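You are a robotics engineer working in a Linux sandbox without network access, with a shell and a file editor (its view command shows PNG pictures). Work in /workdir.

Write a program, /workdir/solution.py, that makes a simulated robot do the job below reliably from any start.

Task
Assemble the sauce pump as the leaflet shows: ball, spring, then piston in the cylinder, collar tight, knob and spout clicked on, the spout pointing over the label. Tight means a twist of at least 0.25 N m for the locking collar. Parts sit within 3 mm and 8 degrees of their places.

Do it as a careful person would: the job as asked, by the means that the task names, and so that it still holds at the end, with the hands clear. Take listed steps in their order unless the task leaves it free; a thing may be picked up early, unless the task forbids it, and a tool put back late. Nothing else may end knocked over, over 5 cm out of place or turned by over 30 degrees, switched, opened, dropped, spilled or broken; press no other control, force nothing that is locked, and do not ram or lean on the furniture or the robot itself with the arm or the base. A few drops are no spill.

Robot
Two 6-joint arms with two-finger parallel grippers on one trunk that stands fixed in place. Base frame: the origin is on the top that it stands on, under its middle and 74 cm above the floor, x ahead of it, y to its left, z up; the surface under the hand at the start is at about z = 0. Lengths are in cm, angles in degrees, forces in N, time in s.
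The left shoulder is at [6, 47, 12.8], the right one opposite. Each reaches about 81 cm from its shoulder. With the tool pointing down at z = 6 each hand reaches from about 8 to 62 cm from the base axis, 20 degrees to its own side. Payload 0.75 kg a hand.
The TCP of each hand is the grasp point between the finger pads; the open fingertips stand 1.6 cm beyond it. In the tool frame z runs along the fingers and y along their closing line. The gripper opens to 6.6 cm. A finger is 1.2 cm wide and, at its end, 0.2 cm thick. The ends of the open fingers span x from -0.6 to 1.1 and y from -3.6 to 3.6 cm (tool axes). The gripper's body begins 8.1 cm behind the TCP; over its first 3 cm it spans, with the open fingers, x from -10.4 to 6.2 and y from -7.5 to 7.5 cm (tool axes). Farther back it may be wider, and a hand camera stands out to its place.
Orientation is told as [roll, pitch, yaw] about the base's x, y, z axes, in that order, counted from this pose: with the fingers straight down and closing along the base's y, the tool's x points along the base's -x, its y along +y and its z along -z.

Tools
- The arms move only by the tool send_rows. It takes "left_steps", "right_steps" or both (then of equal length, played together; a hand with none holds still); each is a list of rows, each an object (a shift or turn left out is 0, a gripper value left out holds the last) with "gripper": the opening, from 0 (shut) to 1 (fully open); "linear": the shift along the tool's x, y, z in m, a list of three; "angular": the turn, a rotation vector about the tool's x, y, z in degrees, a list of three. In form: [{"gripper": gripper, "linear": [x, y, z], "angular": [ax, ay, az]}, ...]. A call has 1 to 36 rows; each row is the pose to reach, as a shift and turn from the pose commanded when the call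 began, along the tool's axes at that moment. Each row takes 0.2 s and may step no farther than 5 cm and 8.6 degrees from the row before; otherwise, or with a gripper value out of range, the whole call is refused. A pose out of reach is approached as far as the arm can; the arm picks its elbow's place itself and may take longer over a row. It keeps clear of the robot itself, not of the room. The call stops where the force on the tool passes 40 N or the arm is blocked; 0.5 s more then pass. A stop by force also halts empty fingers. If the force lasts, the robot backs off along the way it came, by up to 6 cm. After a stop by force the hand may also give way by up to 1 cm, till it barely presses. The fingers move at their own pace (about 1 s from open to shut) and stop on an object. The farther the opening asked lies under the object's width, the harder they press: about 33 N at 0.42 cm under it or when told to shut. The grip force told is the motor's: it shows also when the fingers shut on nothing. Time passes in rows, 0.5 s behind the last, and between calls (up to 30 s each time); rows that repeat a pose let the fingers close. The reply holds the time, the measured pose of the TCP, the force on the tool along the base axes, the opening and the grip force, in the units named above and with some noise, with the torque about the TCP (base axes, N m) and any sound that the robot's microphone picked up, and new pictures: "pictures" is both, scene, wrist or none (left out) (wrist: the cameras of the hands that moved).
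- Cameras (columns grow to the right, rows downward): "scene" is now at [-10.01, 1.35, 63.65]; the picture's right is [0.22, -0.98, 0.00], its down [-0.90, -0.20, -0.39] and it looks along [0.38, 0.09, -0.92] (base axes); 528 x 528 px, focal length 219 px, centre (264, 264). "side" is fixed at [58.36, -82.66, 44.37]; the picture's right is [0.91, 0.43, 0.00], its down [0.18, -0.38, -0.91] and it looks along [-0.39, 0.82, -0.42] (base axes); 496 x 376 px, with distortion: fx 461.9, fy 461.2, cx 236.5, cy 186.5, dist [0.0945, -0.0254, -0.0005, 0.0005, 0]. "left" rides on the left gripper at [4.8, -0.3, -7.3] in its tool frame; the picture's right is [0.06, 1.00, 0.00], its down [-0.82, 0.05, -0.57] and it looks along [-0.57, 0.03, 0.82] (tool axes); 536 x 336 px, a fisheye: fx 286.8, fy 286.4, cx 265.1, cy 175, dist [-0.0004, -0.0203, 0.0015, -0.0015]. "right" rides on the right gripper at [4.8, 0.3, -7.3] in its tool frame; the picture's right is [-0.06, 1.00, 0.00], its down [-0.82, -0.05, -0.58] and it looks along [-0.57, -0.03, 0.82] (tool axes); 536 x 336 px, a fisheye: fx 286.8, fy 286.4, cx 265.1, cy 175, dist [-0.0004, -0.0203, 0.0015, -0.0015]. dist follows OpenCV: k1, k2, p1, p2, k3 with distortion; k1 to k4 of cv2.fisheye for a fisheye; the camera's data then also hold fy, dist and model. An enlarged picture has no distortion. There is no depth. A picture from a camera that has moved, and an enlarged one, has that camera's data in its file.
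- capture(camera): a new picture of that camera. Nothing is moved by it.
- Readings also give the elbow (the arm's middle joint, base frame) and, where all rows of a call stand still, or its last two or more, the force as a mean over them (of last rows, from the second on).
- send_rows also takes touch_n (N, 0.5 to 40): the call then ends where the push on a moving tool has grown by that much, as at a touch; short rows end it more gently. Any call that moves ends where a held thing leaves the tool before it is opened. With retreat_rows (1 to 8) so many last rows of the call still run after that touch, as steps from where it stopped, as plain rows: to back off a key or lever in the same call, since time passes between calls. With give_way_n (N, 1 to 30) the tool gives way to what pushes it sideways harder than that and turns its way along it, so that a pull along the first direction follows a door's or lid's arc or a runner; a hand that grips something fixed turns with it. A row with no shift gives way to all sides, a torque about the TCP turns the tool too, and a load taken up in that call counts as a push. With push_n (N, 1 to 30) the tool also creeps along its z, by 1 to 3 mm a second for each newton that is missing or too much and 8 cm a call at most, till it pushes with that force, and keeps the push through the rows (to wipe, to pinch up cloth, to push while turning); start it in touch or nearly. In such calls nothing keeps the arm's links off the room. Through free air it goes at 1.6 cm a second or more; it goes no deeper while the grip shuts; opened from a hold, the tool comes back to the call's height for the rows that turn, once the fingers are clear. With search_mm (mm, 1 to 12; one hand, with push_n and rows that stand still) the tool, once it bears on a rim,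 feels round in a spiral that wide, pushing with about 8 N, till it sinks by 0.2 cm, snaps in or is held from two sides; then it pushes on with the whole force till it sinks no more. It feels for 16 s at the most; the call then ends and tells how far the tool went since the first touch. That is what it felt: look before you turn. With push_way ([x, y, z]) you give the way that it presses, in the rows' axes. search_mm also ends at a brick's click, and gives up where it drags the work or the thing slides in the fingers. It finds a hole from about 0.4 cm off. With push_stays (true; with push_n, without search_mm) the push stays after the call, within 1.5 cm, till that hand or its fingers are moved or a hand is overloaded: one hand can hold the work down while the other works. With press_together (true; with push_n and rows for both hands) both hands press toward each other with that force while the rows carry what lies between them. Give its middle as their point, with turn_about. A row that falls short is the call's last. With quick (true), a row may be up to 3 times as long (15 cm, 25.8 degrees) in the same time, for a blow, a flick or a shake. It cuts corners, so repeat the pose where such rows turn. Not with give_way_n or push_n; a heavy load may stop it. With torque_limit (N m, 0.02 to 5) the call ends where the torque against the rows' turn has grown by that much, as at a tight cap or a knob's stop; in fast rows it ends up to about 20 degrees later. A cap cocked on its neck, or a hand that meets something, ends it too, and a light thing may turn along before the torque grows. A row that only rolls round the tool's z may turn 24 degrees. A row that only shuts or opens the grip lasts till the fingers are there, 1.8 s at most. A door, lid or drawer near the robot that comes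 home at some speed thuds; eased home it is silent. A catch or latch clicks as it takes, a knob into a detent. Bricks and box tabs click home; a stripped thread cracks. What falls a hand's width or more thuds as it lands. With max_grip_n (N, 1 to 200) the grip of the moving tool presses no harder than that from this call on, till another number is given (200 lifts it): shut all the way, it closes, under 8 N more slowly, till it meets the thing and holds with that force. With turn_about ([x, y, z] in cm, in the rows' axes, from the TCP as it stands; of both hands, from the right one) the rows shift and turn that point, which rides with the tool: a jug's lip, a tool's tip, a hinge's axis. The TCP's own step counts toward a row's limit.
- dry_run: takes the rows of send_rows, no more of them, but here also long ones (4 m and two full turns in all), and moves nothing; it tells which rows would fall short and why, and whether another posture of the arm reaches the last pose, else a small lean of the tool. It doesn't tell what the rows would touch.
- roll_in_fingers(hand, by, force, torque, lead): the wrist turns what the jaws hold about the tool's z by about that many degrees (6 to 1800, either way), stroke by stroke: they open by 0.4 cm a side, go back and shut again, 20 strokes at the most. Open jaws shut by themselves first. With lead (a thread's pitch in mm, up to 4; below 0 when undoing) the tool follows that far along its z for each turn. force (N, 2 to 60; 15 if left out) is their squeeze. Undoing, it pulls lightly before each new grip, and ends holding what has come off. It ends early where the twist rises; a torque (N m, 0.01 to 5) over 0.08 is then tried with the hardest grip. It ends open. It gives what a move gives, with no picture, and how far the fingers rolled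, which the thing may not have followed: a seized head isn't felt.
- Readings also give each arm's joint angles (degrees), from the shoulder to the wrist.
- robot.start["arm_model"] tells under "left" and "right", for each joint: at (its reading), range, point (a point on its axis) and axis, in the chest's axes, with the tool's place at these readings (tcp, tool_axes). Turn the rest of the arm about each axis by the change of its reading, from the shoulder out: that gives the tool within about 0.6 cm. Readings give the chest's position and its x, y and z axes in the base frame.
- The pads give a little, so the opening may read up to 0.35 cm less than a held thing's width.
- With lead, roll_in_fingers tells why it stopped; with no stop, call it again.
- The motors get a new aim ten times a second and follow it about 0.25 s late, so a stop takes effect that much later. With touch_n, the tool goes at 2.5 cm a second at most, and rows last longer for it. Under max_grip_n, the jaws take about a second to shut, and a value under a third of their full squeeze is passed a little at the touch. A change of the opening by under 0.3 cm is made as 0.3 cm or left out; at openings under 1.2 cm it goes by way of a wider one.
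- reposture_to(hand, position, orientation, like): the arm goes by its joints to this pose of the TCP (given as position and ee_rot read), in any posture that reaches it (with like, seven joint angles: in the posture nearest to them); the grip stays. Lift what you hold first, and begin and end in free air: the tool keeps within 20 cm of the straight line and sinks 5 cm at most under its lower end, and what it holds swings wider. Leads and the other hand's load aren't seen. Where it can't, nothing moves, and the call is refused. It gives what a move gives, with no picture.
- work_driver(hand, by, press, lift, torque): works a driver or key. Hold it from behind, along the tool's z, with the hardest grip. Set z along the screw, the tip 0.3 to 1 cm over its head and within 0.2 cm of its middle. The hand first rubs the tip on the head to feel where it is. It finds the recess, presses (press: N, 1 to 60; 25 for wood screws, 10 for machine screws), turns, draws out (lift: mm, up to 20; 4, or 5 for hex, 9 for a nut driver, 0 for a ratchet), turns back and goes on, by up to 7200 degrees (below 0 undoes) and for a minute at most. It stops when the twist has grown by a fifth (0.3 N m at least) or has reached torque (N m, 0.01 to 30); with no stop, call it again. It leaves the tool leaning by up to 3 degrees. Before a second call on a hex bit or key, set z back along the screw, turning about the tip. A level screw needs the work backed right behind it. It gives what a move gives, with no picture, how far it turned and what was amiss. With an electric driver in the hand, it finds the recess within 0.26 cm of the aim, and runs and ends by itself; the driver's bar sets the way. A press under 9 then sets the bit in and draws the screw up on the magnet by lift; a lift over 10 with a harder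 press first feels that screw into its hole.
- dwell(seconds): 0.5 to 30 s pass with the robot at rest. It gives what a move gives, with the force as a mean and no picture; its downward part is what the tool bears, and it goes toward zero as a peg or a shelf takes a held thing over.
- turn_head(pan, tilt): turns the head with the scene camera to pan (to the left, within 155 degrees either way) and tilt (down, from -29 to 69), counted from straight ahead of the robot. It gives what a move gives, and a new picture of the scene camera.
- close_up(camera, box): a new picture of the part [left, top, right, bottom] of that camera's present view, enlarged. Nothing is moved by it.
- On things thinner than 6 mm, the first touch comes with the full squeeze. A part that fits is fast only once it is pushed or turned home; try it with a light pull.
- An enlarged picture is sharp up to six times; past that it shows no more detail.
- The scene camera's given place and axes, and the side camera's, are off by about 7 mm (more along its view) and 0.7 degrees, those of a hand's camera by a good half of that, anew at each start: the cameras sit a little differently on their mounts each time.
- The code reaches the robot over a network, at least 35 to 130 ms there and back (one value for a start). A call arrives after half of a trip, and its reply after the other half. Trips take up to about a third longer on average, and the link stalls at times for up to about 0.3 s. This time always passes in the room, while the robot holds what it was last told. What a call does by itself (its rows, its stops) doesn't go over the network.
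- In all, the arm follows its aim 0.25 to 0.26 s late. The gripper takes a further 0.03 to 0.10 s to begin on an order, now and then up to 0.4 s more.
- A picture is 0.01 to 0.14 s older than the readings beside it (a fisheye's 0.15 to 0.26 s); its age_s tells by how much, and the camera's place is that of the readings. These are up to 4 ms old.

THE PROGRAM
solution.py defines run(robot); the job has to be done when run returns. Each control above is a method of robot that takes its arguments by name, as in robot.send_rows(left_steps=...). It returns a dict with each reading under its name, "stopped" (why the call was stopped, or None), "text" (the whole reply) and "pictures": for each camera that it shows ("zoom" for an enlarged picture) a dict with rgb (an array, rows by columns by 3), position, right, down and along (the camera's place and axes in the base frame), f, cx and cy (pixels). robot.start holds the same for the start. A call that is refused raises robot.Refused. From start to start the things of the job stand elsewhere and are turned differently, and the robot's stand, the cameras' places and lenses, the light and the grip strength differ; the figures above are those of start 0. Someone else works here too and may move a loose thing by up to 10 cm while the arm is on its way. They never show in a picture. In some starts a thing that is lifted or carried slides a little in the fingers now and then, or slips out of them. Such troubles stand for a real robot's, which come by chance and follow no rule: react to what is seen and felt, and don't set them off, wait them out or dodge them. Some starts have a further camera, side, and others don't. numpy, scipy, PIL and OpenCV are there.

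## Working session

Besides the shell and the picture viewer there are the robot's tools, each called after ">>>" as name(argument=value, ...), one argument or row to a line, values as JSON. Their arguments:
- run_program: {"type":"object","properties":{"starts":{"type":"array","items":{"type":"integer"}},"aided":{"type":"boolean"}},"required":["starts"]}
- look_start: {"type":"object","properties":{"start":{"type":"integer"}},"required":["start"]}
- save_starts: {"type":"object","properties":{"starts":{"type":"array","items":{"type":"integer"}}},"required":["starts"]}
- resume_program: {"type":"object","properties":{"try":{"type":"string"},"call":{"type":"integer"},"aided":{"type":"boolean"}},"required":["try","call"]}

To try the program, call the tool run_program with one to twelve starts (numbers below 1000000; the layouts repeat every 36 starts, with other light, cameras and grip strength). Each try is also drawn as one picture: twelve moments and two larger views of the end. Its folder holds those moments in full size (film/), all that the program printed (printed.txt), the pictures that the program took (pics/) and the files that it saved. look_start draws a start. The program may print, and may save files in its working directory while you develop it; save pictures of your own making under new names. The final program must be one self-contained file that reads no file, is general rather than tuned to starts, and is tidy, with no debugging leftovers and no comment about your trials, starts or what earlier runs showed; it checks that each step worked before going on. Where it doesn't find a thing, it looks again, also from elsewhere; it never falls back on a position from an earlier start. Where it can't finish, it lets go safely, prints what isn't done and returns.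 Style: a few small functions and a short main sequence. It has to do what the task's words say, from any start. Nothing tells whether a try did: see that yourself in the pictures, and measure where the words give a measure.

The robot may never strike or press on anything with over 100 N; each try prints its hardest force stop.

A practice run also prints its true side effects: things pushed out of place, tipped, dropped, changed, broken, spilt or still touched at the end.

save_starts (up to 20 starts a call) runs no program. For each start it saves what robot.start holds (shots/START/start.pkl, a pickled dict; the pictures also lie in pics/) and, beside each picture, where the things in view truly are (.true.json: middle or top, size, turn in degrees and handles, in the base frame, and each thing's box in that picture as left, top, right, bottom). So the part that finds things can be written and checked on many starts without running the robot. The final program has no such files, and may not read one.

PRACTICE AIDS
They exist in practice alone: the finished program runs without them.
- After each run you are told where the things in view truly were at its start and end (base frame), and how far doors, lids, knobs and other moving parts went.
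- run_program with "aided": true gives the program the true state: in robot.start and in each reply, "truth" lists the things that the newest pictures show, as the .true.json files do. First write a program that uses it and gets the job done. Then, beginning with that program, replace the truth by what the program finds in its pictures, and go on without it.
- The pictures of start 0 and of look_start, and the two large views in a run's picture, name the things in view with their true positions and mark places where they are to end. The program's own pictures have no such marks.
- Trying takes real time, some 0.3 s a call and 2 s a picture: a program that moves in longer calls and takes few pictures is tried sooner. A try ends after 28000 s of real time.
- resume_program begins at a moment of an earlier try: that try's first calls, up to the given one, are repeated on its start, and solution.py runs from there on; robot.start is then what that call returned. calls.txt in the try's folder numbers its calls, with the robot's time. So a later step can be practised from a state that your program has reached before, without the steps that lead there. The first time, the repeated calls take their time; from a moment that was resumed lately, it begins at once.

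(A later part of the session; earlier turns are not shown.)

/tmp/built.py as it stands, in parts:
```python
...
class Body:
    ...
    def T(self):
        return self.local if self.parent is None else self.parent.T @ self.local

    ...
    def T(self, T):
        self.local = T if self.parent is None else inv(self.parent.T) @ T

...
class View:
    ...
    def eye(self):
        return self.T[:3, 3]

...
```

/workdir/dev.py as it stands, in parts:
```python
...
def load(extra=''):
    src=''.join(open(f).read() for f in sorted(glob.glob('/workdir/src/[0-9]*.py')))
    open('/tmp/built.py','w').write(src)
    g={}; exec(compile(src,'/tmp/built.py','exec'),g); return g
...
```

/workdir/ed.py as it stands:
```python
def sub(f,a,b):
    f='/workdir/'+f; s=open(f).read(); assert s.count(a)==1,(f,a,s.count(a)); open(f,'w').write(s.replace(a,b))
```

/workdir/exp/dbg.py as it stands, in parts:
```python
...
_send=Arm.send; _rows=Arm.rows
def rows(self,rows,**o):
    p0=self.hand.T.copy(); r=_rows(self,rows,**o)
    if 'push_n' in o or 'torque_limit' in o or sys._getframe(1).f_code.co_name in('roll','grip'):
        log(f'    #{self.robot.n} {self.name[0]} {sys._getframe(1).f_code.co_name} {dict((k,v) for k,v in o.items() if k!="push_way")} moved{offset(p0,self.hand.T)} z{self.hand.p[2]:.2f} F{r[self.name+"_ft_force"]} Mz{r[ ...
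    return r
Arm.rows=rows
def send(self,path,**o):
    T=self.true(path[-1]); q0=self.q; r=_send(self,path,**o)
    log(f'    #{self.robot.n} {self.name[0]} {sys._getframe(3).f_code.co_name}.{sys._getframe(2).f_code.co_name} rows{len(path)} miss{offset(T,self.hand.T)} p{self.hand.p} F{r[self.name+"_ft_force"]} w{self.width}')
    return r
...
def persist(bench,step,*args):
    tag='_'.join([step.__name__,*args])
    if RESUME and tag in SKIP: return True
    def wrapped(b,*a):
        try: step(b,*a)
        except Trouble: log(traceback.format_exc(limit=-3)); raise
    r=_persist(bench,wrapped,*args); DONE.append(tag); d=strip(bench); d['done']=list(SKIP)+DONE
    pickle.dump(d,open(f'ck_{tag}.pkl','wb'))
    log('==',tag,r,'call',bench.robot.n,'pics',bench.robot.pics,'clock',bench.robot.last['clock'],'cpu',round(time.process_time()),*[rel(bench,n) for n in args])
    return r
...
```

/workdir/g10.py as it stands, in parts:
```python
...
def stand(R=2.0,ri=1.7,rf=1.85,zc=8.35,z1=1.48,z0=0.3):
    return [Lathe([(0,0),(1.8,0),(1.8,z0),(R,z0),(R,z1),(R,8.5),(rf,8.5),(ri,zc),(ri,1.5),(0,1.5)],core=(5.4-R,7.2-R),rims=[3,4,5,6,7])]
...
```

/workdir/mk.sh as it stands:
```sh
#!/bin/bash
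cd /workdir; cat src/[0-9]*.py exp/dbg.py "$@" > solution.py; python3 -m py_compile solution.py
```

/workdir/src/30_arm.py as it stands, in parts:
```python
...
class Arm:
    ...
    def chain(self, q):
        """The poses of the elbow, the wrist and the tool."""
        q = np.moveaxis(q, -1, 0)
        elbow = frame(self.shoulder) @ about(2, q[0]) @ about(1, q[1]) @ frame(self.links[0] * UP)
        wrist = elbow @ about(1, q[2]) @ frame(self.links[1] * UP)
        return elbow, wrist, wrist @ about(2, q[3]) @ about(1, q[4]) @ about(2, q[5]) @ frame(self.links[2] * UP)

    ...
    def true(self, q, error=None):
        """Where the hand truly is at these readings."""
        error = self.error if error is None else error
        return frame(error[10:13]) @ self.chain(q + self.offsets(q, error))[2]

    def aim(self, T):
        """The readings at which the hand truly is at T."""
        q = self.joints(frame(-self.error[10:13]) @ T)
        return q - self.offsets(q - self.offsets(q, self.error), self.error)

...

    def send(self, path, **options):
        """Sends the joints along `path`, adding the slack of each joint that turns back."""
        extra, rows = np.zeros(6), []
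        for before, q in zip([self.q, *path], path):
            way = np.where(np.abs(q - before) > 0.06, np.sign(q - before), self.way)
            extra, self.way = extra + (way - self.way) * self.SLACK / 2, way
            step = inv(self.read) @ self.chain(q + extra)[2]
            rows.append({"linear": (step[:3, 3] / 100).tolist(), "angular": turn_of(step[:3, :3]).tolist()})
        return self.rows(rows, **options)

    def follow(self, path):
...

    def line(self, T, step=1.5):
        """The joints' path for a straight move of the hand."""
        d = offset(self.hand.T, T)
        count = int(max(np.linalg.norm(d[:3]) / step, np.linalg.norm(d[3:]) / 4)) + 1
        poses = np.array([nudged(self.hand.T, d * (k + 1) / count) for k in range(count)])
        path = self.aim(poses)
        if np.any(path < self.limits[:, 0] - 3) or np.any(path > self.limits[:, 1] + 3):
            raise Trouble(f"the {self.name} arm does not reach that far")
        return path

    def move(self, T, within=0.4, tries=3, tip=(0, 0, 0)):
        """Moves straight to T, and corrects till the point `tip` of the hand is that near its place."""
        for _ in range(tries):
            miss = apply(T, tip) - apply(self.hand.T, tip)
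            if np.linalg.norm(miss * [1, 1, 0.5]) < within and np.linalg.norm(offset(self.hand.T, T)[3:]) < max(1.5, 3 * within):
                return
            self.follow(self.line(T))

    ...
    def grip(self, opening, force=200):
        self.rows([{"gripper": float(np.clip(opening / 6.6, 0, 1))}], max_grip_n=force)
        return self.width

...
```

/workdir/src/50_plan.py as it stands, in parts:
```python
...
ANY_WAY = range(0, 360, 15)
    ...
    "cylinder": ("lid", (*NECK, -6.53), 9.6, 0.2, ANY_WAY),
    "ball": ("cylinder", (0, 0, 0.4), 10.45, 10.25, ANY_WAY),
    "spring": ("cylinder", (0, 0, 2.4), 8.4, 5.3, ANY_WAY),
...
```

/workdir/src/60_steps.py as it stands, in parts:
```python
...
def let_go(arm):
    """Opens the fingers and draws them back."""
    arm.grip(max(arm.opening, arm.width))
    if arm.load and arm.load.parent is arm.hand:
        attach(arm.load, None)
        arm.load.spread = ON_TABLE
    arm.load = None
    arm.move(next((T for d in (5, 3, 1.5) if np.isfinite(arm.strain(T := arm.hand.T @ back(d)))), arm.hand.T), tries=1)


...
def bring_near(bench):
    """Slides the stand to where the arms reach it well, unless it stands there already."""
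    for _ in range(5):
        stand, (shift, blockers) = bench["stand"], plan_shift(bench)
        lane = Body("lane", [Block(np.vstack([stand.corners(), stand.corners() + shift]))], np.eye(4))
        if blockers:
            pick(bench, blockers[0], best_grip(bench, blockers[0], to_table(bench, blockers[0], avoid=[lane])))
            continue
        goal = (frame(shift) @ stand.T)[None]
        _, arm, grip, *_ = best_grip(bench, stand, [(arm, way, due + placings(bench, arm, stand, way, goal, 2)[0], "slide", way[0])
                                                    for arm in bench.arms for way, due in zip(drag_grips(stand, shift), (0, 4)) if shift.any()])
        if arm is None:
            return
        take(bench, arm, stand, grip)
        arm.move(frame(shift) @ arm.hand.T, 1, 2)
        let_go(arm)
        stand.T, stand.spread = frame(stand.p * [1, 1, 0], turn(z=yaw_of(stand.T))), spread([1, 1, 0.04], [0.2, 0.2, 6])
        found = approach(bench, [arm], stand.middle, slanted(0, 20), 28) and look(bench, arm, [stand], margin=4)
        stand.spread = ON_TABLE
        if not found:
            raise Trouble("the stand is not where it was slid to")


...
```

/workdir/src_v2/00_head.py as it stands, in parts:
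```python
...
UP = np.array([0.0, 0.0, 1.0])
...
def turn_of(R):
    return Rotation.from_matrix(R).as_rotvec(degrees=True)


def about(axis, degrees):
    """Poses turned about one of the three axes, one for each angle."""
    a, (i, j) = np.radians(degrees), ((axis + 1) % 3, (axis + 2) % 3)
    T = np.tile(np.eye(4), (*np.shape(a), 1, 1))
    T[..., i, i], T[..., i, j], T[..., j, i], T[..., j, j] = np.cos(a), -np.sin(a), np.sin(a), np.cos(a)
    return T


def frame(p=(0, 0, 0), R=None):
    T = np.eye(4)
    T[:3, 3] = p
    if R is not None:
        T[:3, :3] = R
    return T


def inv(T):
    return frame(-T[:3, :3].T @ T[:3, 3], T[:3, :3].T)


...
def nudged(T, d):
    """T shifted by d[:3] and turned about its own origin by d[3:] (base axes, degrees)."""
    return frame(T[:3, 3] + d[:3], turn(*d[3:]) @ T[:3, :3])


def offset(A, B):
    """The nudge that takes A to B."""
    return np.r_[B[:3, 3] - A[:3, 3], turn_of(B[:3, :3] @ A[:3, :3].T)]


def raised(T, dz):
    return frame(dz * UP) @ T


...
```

View /workdir/runs/030_start6/film.png

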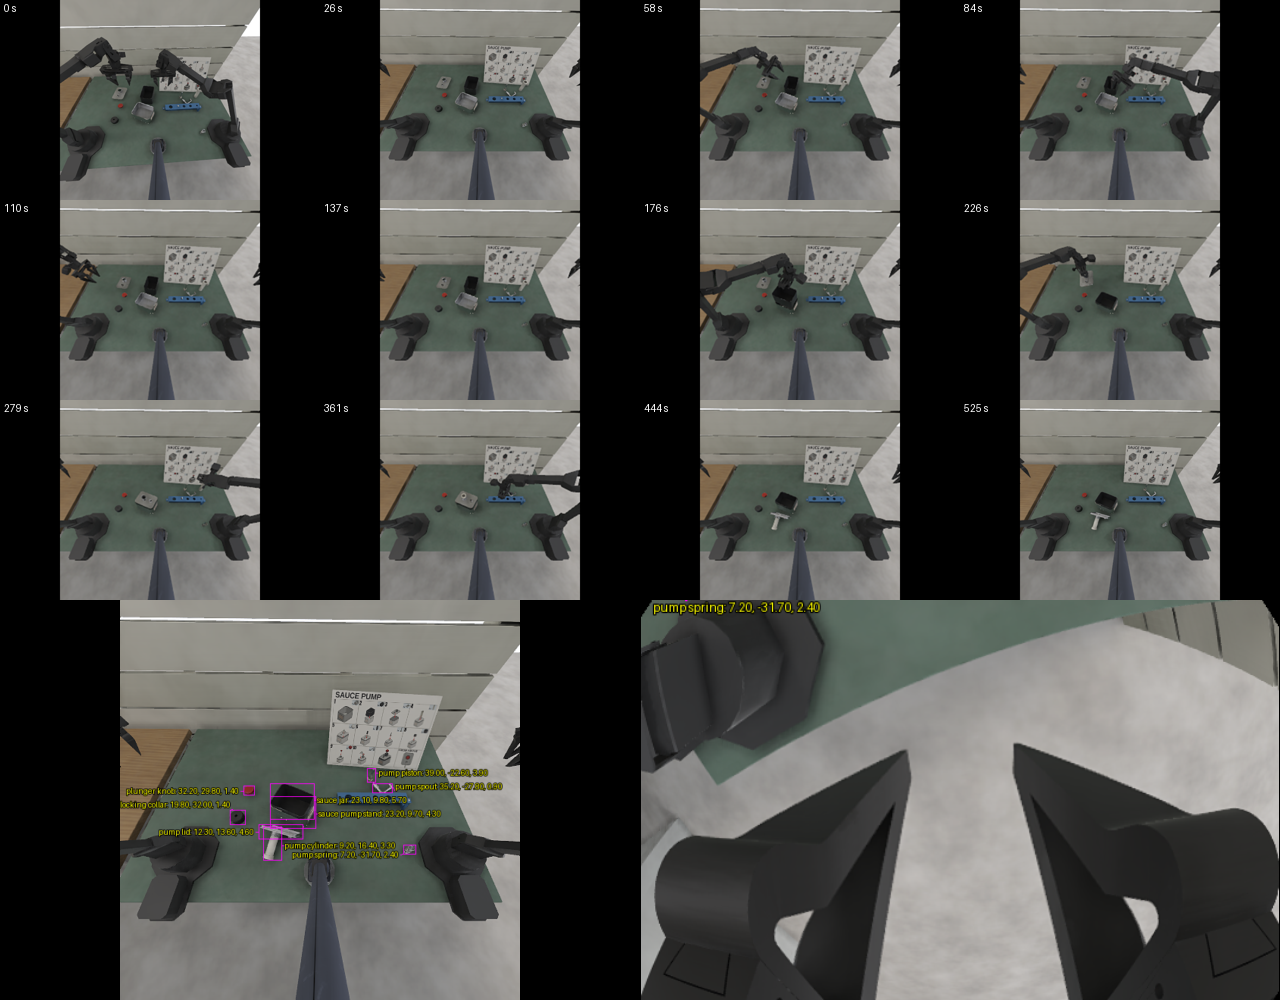

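```bash
cd /workdir; f=runs/030_start6/log.txt; grep "^    #\(17[0-9]\|19[2-8]\|22[3-9]\|23[0-9]\|24[0-3]\) " $f | cut -c1-200; wc -l src/*.py
```

```text
    #170 r insert.lower rows1 miss[-0.06  0.11 -0.24 -0.23  0.17  0.25] p[23.82 11.   24.22] F[7.1, 18.7, 6.0] w3.46
    #172 r insert.move rows1 miss[ 0.08 -0.04 -0.25 -0.37  0.18 -0.  ] p[23.95 10.9  23.79] F[7.8, 20.2, 5.3] w3.46
    #173 r insert.move rows1 miss[ 0.16 -0.11 -0.28 -0.44 -0.06 -0.1 ] p[24.02 10.83 23.76] F[5.2, 10.4, 0.4] w3.46
    #174 r insert.move rows1 miss[ 0.01  0.01 -0.11 -0.05  0.06 -0.13] p[23.88 10.95 23.93] F[4.0, 4.7, -3.5] w3.46
    #175 r insert.lower rows1 miss[-0.02  0.08  0.25  0.57 -0.01 -0.04] p[23.85 11.03 23.83] F[8.6, 18.1, 3.8] w3.46
    #176 r insert.lower rows1 miss[-0.01 -0.03  0.09  0.09 -0.15 -0.11] p[23.86 10.92 23.57] F[4.9, 9.4, 4.0] w3.46
    #177 r insert.lower rows1 miss[-0.01 -0.06  0.11 -0.03 -0.01 -0.18] p[23.86 10.88 23.33] F[4.8, 9.6, 4.6] w3.46
    #178 r insert.lower rows1 miss[-0.09 -0.08  0.18 -0.11 -0.1   0.26] p[23.78 10.86 23.16] F[3.5, 6.5, 4.6] w3.46
    #179 r insert.lower rows1 miss[-0.15  0.05  0.35  0.37  0.04  0.24] p[23.71 11.   23.16] F[2.3, 4.3, 5.2] w3.46
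    #192 r insert.lower rows1 miss[-0.02  0.    0.08  0.12 -0.06 -0.06] p[23.89 10.97 18.95] F[0.8, 4.2, 5.0] w3.46
    #193 r insert.lower rows1 miss[ 0.04  0.01  0.11 -0.01  0.08 -0.03] p[23.92 10.98 18.71] F[0.3, -2.2, 2.4] w3.46
    #194 r insert.lower rows1 miss[ 0.01 -0.03  0.11 -0.1   0.06 -0.23] p[23.93 10.95 18.47] F[1.4, 2.3, 5.0] w3.46
    #195 r press {'push_n': 3, 'search_mm': 4} moved[ 0.19 -0.2  -4.28  1.42 -0.03 -1.05] z14.19 F[5.1, 9.8, 9.9] Mz0.19 w3.44
    #196 r grip {'max_grip_n': 200} moved[-0.02 -0.    0.01 -0.01  0.07  0.07] z14.21 F[2.4, 3.7, 1.2] Mz0.0 w5.64
    #197 r let_go.move rows4 miss[-0.18 -0.02 -1.37 -1.63  0.33  0.23] p[24.16  7.38 16.55] F[5.8, 15.5, -0.7] w5.64
    #198 r travel.travel rows9 miss[ 0.13 -0.13  0.04  0.11 -0.45 -0.09] p[24.31  2.13 21.29] F[2.0, 4.8, -4.1] w5.64
    #223 r insert.lower rows1 miss[ 0.04 -0.01 -0.53 -0.43  0.32 -0.09] p[24.04 11.21 16.5 ] F[8.8, 23.3, 5.0] w1.46
    #225 r insert.move rows1 miss[ 0.02 -0.11 -0.24 -0.23 -0.    0.07] p[24.   11.02 15.93] F[10.4, 25.1, 4.3] w1.46
    #226 r insert.move rows1 miss[ 0.    0.    0.32  0.4  -0.04  0.08] p[23.98 11.14 16.5 ] F[-4.7, -15.0, -5.8] w1.46
    #227 r insert.move rows1 miss[-0.01  0.02  0.37  0.42 -0.13  0.04] p[23.97 11.16 16.55] F[-4.7, -14.5, -5.7] w1.46
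    #228 r insert.lower rows1 miss[ 0.   -0.01  0.39  0.32 -0.15  0.04] p[23.98 11.13 16.59] F[-7.4, -19.7, -5.2] w1.46
    #229 r insert.lower rows1 miss[ 0.    0.01  0.34  0.34 -0.24 -0.01] p[23.98 11.15 16.58] F[2.1, 2.6, 4.7] w1.46
    #230 r insert.lower rows1 miss[-0.09 -0.05 -0.31 -0.49  0.3   0.03] p[23.88 11.09 15.91] F[-5.6, -15.9, -3.9] w1.46
    #231 r insert.lower rows1 miss[-0.04  0.03 -0.32 -0.37  0.23  0.01] p[23.94 11.17 15.24] F[6.8, 16.1, 3.4] w1.46
    #232 r grip {'max_grip_n': 200} moved[-0.04 -0.    0.11  0.28 -0.31 -0.06] z15.35 F[5.5, 13.8, 3.0] Mz0.0 w1.96
    #233 r let_go.move rows4 miss[-0.57  0.41 -1.25 -0.71  0.93  0.34] p[23.55  9.51 18.65] F[-1.4, 6.1, -6.7] w1.98
    #234 r travel.travel rows14 miss[ 1.17 -0.61  1.05  0.27 -1.28 -0.76] p[24.84  9.76 19.82] F[1.7, -0.2, -3.8] w3.15
    #235 l grip {'max_grip_n': 200} moved[-0.38  0.    0.25  0.28 -0.31  0.29] z25.83 F[-0.5, -0.1, 0.1] Mz0.0 w5.78
    #236 l let_go.move rows4 miss[ 0.26  0.02 -0.29 -0.21  0.54 -0.24] p[28.14 57.71 30.53] F[-6.1, -3.5, -8.2] w5.78
    #237 l lift.move rows2 miss[ 0.03  0.04  0.04 -0.02 -0.06  0.05] p[28.16 57.75 33.56] F[-5.6, -4.2, -8.0] w5.78
    #238 r grip {'max_grip_n': 200} moved[-0.18  0.08  0.22  0.25  0.25 -0.04] z20.04 F[1.1, -1.3, -4.4] Mz-0.07 w3.15
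    #239 r let_go.move rows4 miss[-0.38  0.1   0.75  1.24 -0.26  0.25] p[24.71  7.61 25.19] F[0.4, 0.3, -7.4] w3.15
    #240 r lift.move rows3 miss[-0.07 -0.32  1.23  1.16 -0.74  0.21] p[24.64  7.29 29.42] F[-9.9, -20.8, -12.4] w3.15
    #241 l park.travel rows8 miss[-0.03  0.06  0.06 -0.2   0.25  0.27] p[28.52 57.73 25.79] F[7.5, 4.9, 5.2] w5.78
    #242 r park.travel rows14 miss[ 0.18  0.24 -0.77 -0.31  1.02 -0.19] p[38.93 -7.63 29.41] F[15.0, 15.8, 8.5] w3.15
    #243 r park.travel rows14 miss[ 0.13 -0.32  0.1   0.97  0.31  0.1 ] p[ 44.4  -26.16  30.12] F[14.6, 7.4, 7.9] w3.15
   83 src/00_head.py
  172 src/10_shapes.py
   49 src/15_models.py
  248 src/20_fit.py
  243 src/30_arm.py
  126 src/35_find.py
  197 src/40_look.py
  103 src/45_survey.py
  212 src/50_plan.py
  349 src/60_steps.py
 1782 total
```

```bash
cd /workdir; python3 - <<'E'
from ed import sub
sub('src/30_arm.py','''        extra, rows = np.zeros(6), []
        for before, q in zip([self.q, *path], path):
            way = np.where(np.abs(q - before) > 0.06, np.sign(q - before), self.way)
            extra, self.way = extra + (way - self.way) * self.SLACK / 2, way
            step = inv(self.read) @ self.chain(q + extra)[2]
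            rows.append({"linear": (step[:3, 3] / 100).tolist(), "angular": turn_of(step[:3, :3]).tolist()})
        return self.rows(rows, **options)
''','''        extra, steps = np.zeros(6), [np.eye(4)]
        for before, q in zip([self.q, *path], path):
            way = np.where(np.abs(q - before) > 0.06, np.sign(q - before), self.way)
            extra, self.way = extra + (way - self.way) * self.SLACK / 2, way
            steps += list(between(steps[-1], inv(self.read) @ self.chain(q + extra)[2], 4.8, 8.4))
        return self.rows([{"linear": (T[:3, 3] / 100).tolist(), "angular": turn_of(T[:3, :3]).tolist()} for T in steps[1:]])
''')
sub('src/30_arm.py','def send(self, path, **options):','def send(self, path):')
sub('src/30_arm.py','''    def line(self, T, step=1.5):
        """The joints' path for a straight move of the hand."""
        d = offset(self.hand.T, T)
        count = int(max(np.linalg.norm(d[:3]) / step, np.linalg.norm(d[3:]) / 4)) + 1
        poses = np.array([nudged(self.hand.T, d * (k + 1) / count) for k in range(count)])
        path = self.aim(poses)
''','''    def line(self, T):
        """The joints' path for a straight move of the hand."""
        path = self.aim(between(self.hand.T, T, 1.5, 4))
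''')
sub('src/00_head.py','''def raised(T, dz):''','''def between(A, B, shift, degrees):
    """Poses from A on to B, in steps no longer than these."""
    d = offset(A, B)
    count = int(max(np.linalg.norm(d[:3]) / shift, np.linalg.norm(d[3:]) / degrees)) + 1
    return np.array([nudged(A, d * (k + 1) / count) for k in range(count)])


def raised(T, dz):''')
sub('src/50_plan.py','''(0, 0, 0.4), 10.45, 10.25, ANY_WAY)''','''(0, 0, 0.4), 10.9, 10.9, ANY_WAY)''')
sub('src/60_steps.py','''    arm.grip(max(arm.opening, arm.width))
''','''    was = arm.width
    if arm.grip(max(arm.opening, was)) < min(arm.opening - 0.3, was + 0.8):
        arm.grip(was)
        arm.move(raised(arm.hand.T, 1.5), tries=1)
        arm.grip(arm.opening)
''')
sub('src/60_steps.py','''        goal = (frame(shift) @ stand.T)[None]
''','''        if not shift.any():
            return
        goal = (frame(shift) @ stand.T)[None]
''')
sub('src/60_steps.py','(0, 4)) if shift.any()])','(0, 4))])')
sub('exp/dbg.py','''    T=self.true(path[-1]); q0=self.q; r=_send(self,path,**o)
''','''    T=self.true(path[-1]); q0=self.q; w0=self.way; r=_send(self,path,**o)
    JOINTS.append(dict(n=self.robot.n,arm=self.name,q0=q0,path=np.array(path),q=self.q,w0=w0,w=self.way,tau=torques(self),clock=r['clock'],load=self.load and self.load.name,who=sys._getframe(2).f_code.co_name))
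''')
sub('exp/dbg.py','''def send(self,path,**o):''','''JOINTS=[]
def torques(arm):
    r=arm.reply; F=np.array(r[arm.name+'_ft_force']); M=np.array(r[arm.name+'_ft_torque']); e,w,t=arm.chain(arm.q); ax=e[:3,1]; w4=w@about(2,arm.q[3])
    return np.array([(np.cross((t[:3,3]-p)/100,F)+M)@a for p,a in ((arm.shoulder,UP),(arm.shoulder,ax),(e[:3,3],ax),(w[:3,3],w[:3,2]),(w[:3,3],w4[:3,1]),(t[:3,3],t[:3,2]))])
def send(self,path,**o):''')
sub('exp/dbg.py','''    pickle.dump(d,open(f'ck_{tag}.pkl','wb'))
''','''    pickle.dump(d,open(f'ck_{tag}.pkl','wb')); pickle.dump(JOINTS,open('joints.pkl','wb'))
''')
E
cat > rs.sh <<'E'
#!/bin/bash
# build for a resume: rs.sh RUN TAG
cd /workdir; echo "RESUME='/workdir/runs/$1/ck_$2.pkl'" > /tmp/resume.py; shift; shift; ./mk.sh /tmp/resume.py "$@"
E
chmod +x rs.sh; ./rs.sh 030_start6 put_in_lid; sed -n 143,145p runs/030_start6/calls.txt
```

```text
143 251.5 s close_up
144 253.5 s send_rows
145 256.9 s send_rows
```

>>> resume_program(
  try="030_start6",
  call=143,
  aided=true,
)

```text
start 6: the program ran to its end; ended at 603 s after 279 calls; force stops 0; side effects: none; picture: runs/031_start6/film.png
truly, at the start (base frame, cm): sauce pump stand middle [23.2, 9.7, 4.3], turned -24.0 degrees; sauce jar middle [40.4, 6.9, 4.3], turned 79.0 degrees; pump lid middle [46.9, 33.5, 1.6], turned -100.0 degrees; pump cylinder middle [39.3, -36.8, 5.4], turned -51.0 degrees; valve ball middle [28.5, -18.0, 2.8], turned -90.0 degrees; pump spring middle [7.2, -31.7, 2.4], turned 41.0 degrees; pump piston middle [39.0, -22.6, 3.9], turned 95.0 degrees; locking collar middle [19.8, 32.0, 1.4], turned -36.0 degrees; plunger knob middle [32.2, 29.8, 1.4], turned -16.0 degrees; pump spout middle [35.2, -27.8, 0.9], turned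 -144.0 degrees; leaflet middle [55.7, -25.4, 13.3], turned -95.0 degrees
truly, at the end (base frame, cm): sauce pump stand middle [23.2, 9.7, 4.3], turned -24.0 degrees; sauce jar middle [23.0, 9.7, 5.7], turned -24.0 degrees; pump lid middle [22.9, 9.7, 10.9], turned -24.0 degrees; pump cylinder middle [23.5, 11.3, 8.2], turned 72.0 degrees; valve ball middle [23.5, 11.3, 4.0], turned -48.0 degrees; pump spring middle [7.2, -31.7, 2.4], turned 41.0 degrees; pump piston middle [39.0, -22.6, 3.9], turned 95.0 degrees; locking collar middle [19.8, 32.0, 1.4], turned -36.0 degrees; plunger knob middle [32.2, 29.8, 1.4], turned -16.0 degrees; pump spout middle [35.2, -27.8, 0.9], turned -144.0 degrees
Trouble: the ball has fallen on the table.
Trouble: the fingers missed the ball.
Trouble: the fingers missed the ball.
Trouble: the fingers missed the ball.
Trouble: the fingers missed the ball.
Trouble: the fingers missed the ball.
Traceback (most recent call last):
  File "solution.py", line 1901, in run
    try: _run(robot)
         ~~~~^^^^^^^
  File "solution.py", line 1790, in run
    persist(bench, Bench.rest)
                   ^^^^^^^^^^
AttributeError: 'function' object has no attribute 'rest'
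```

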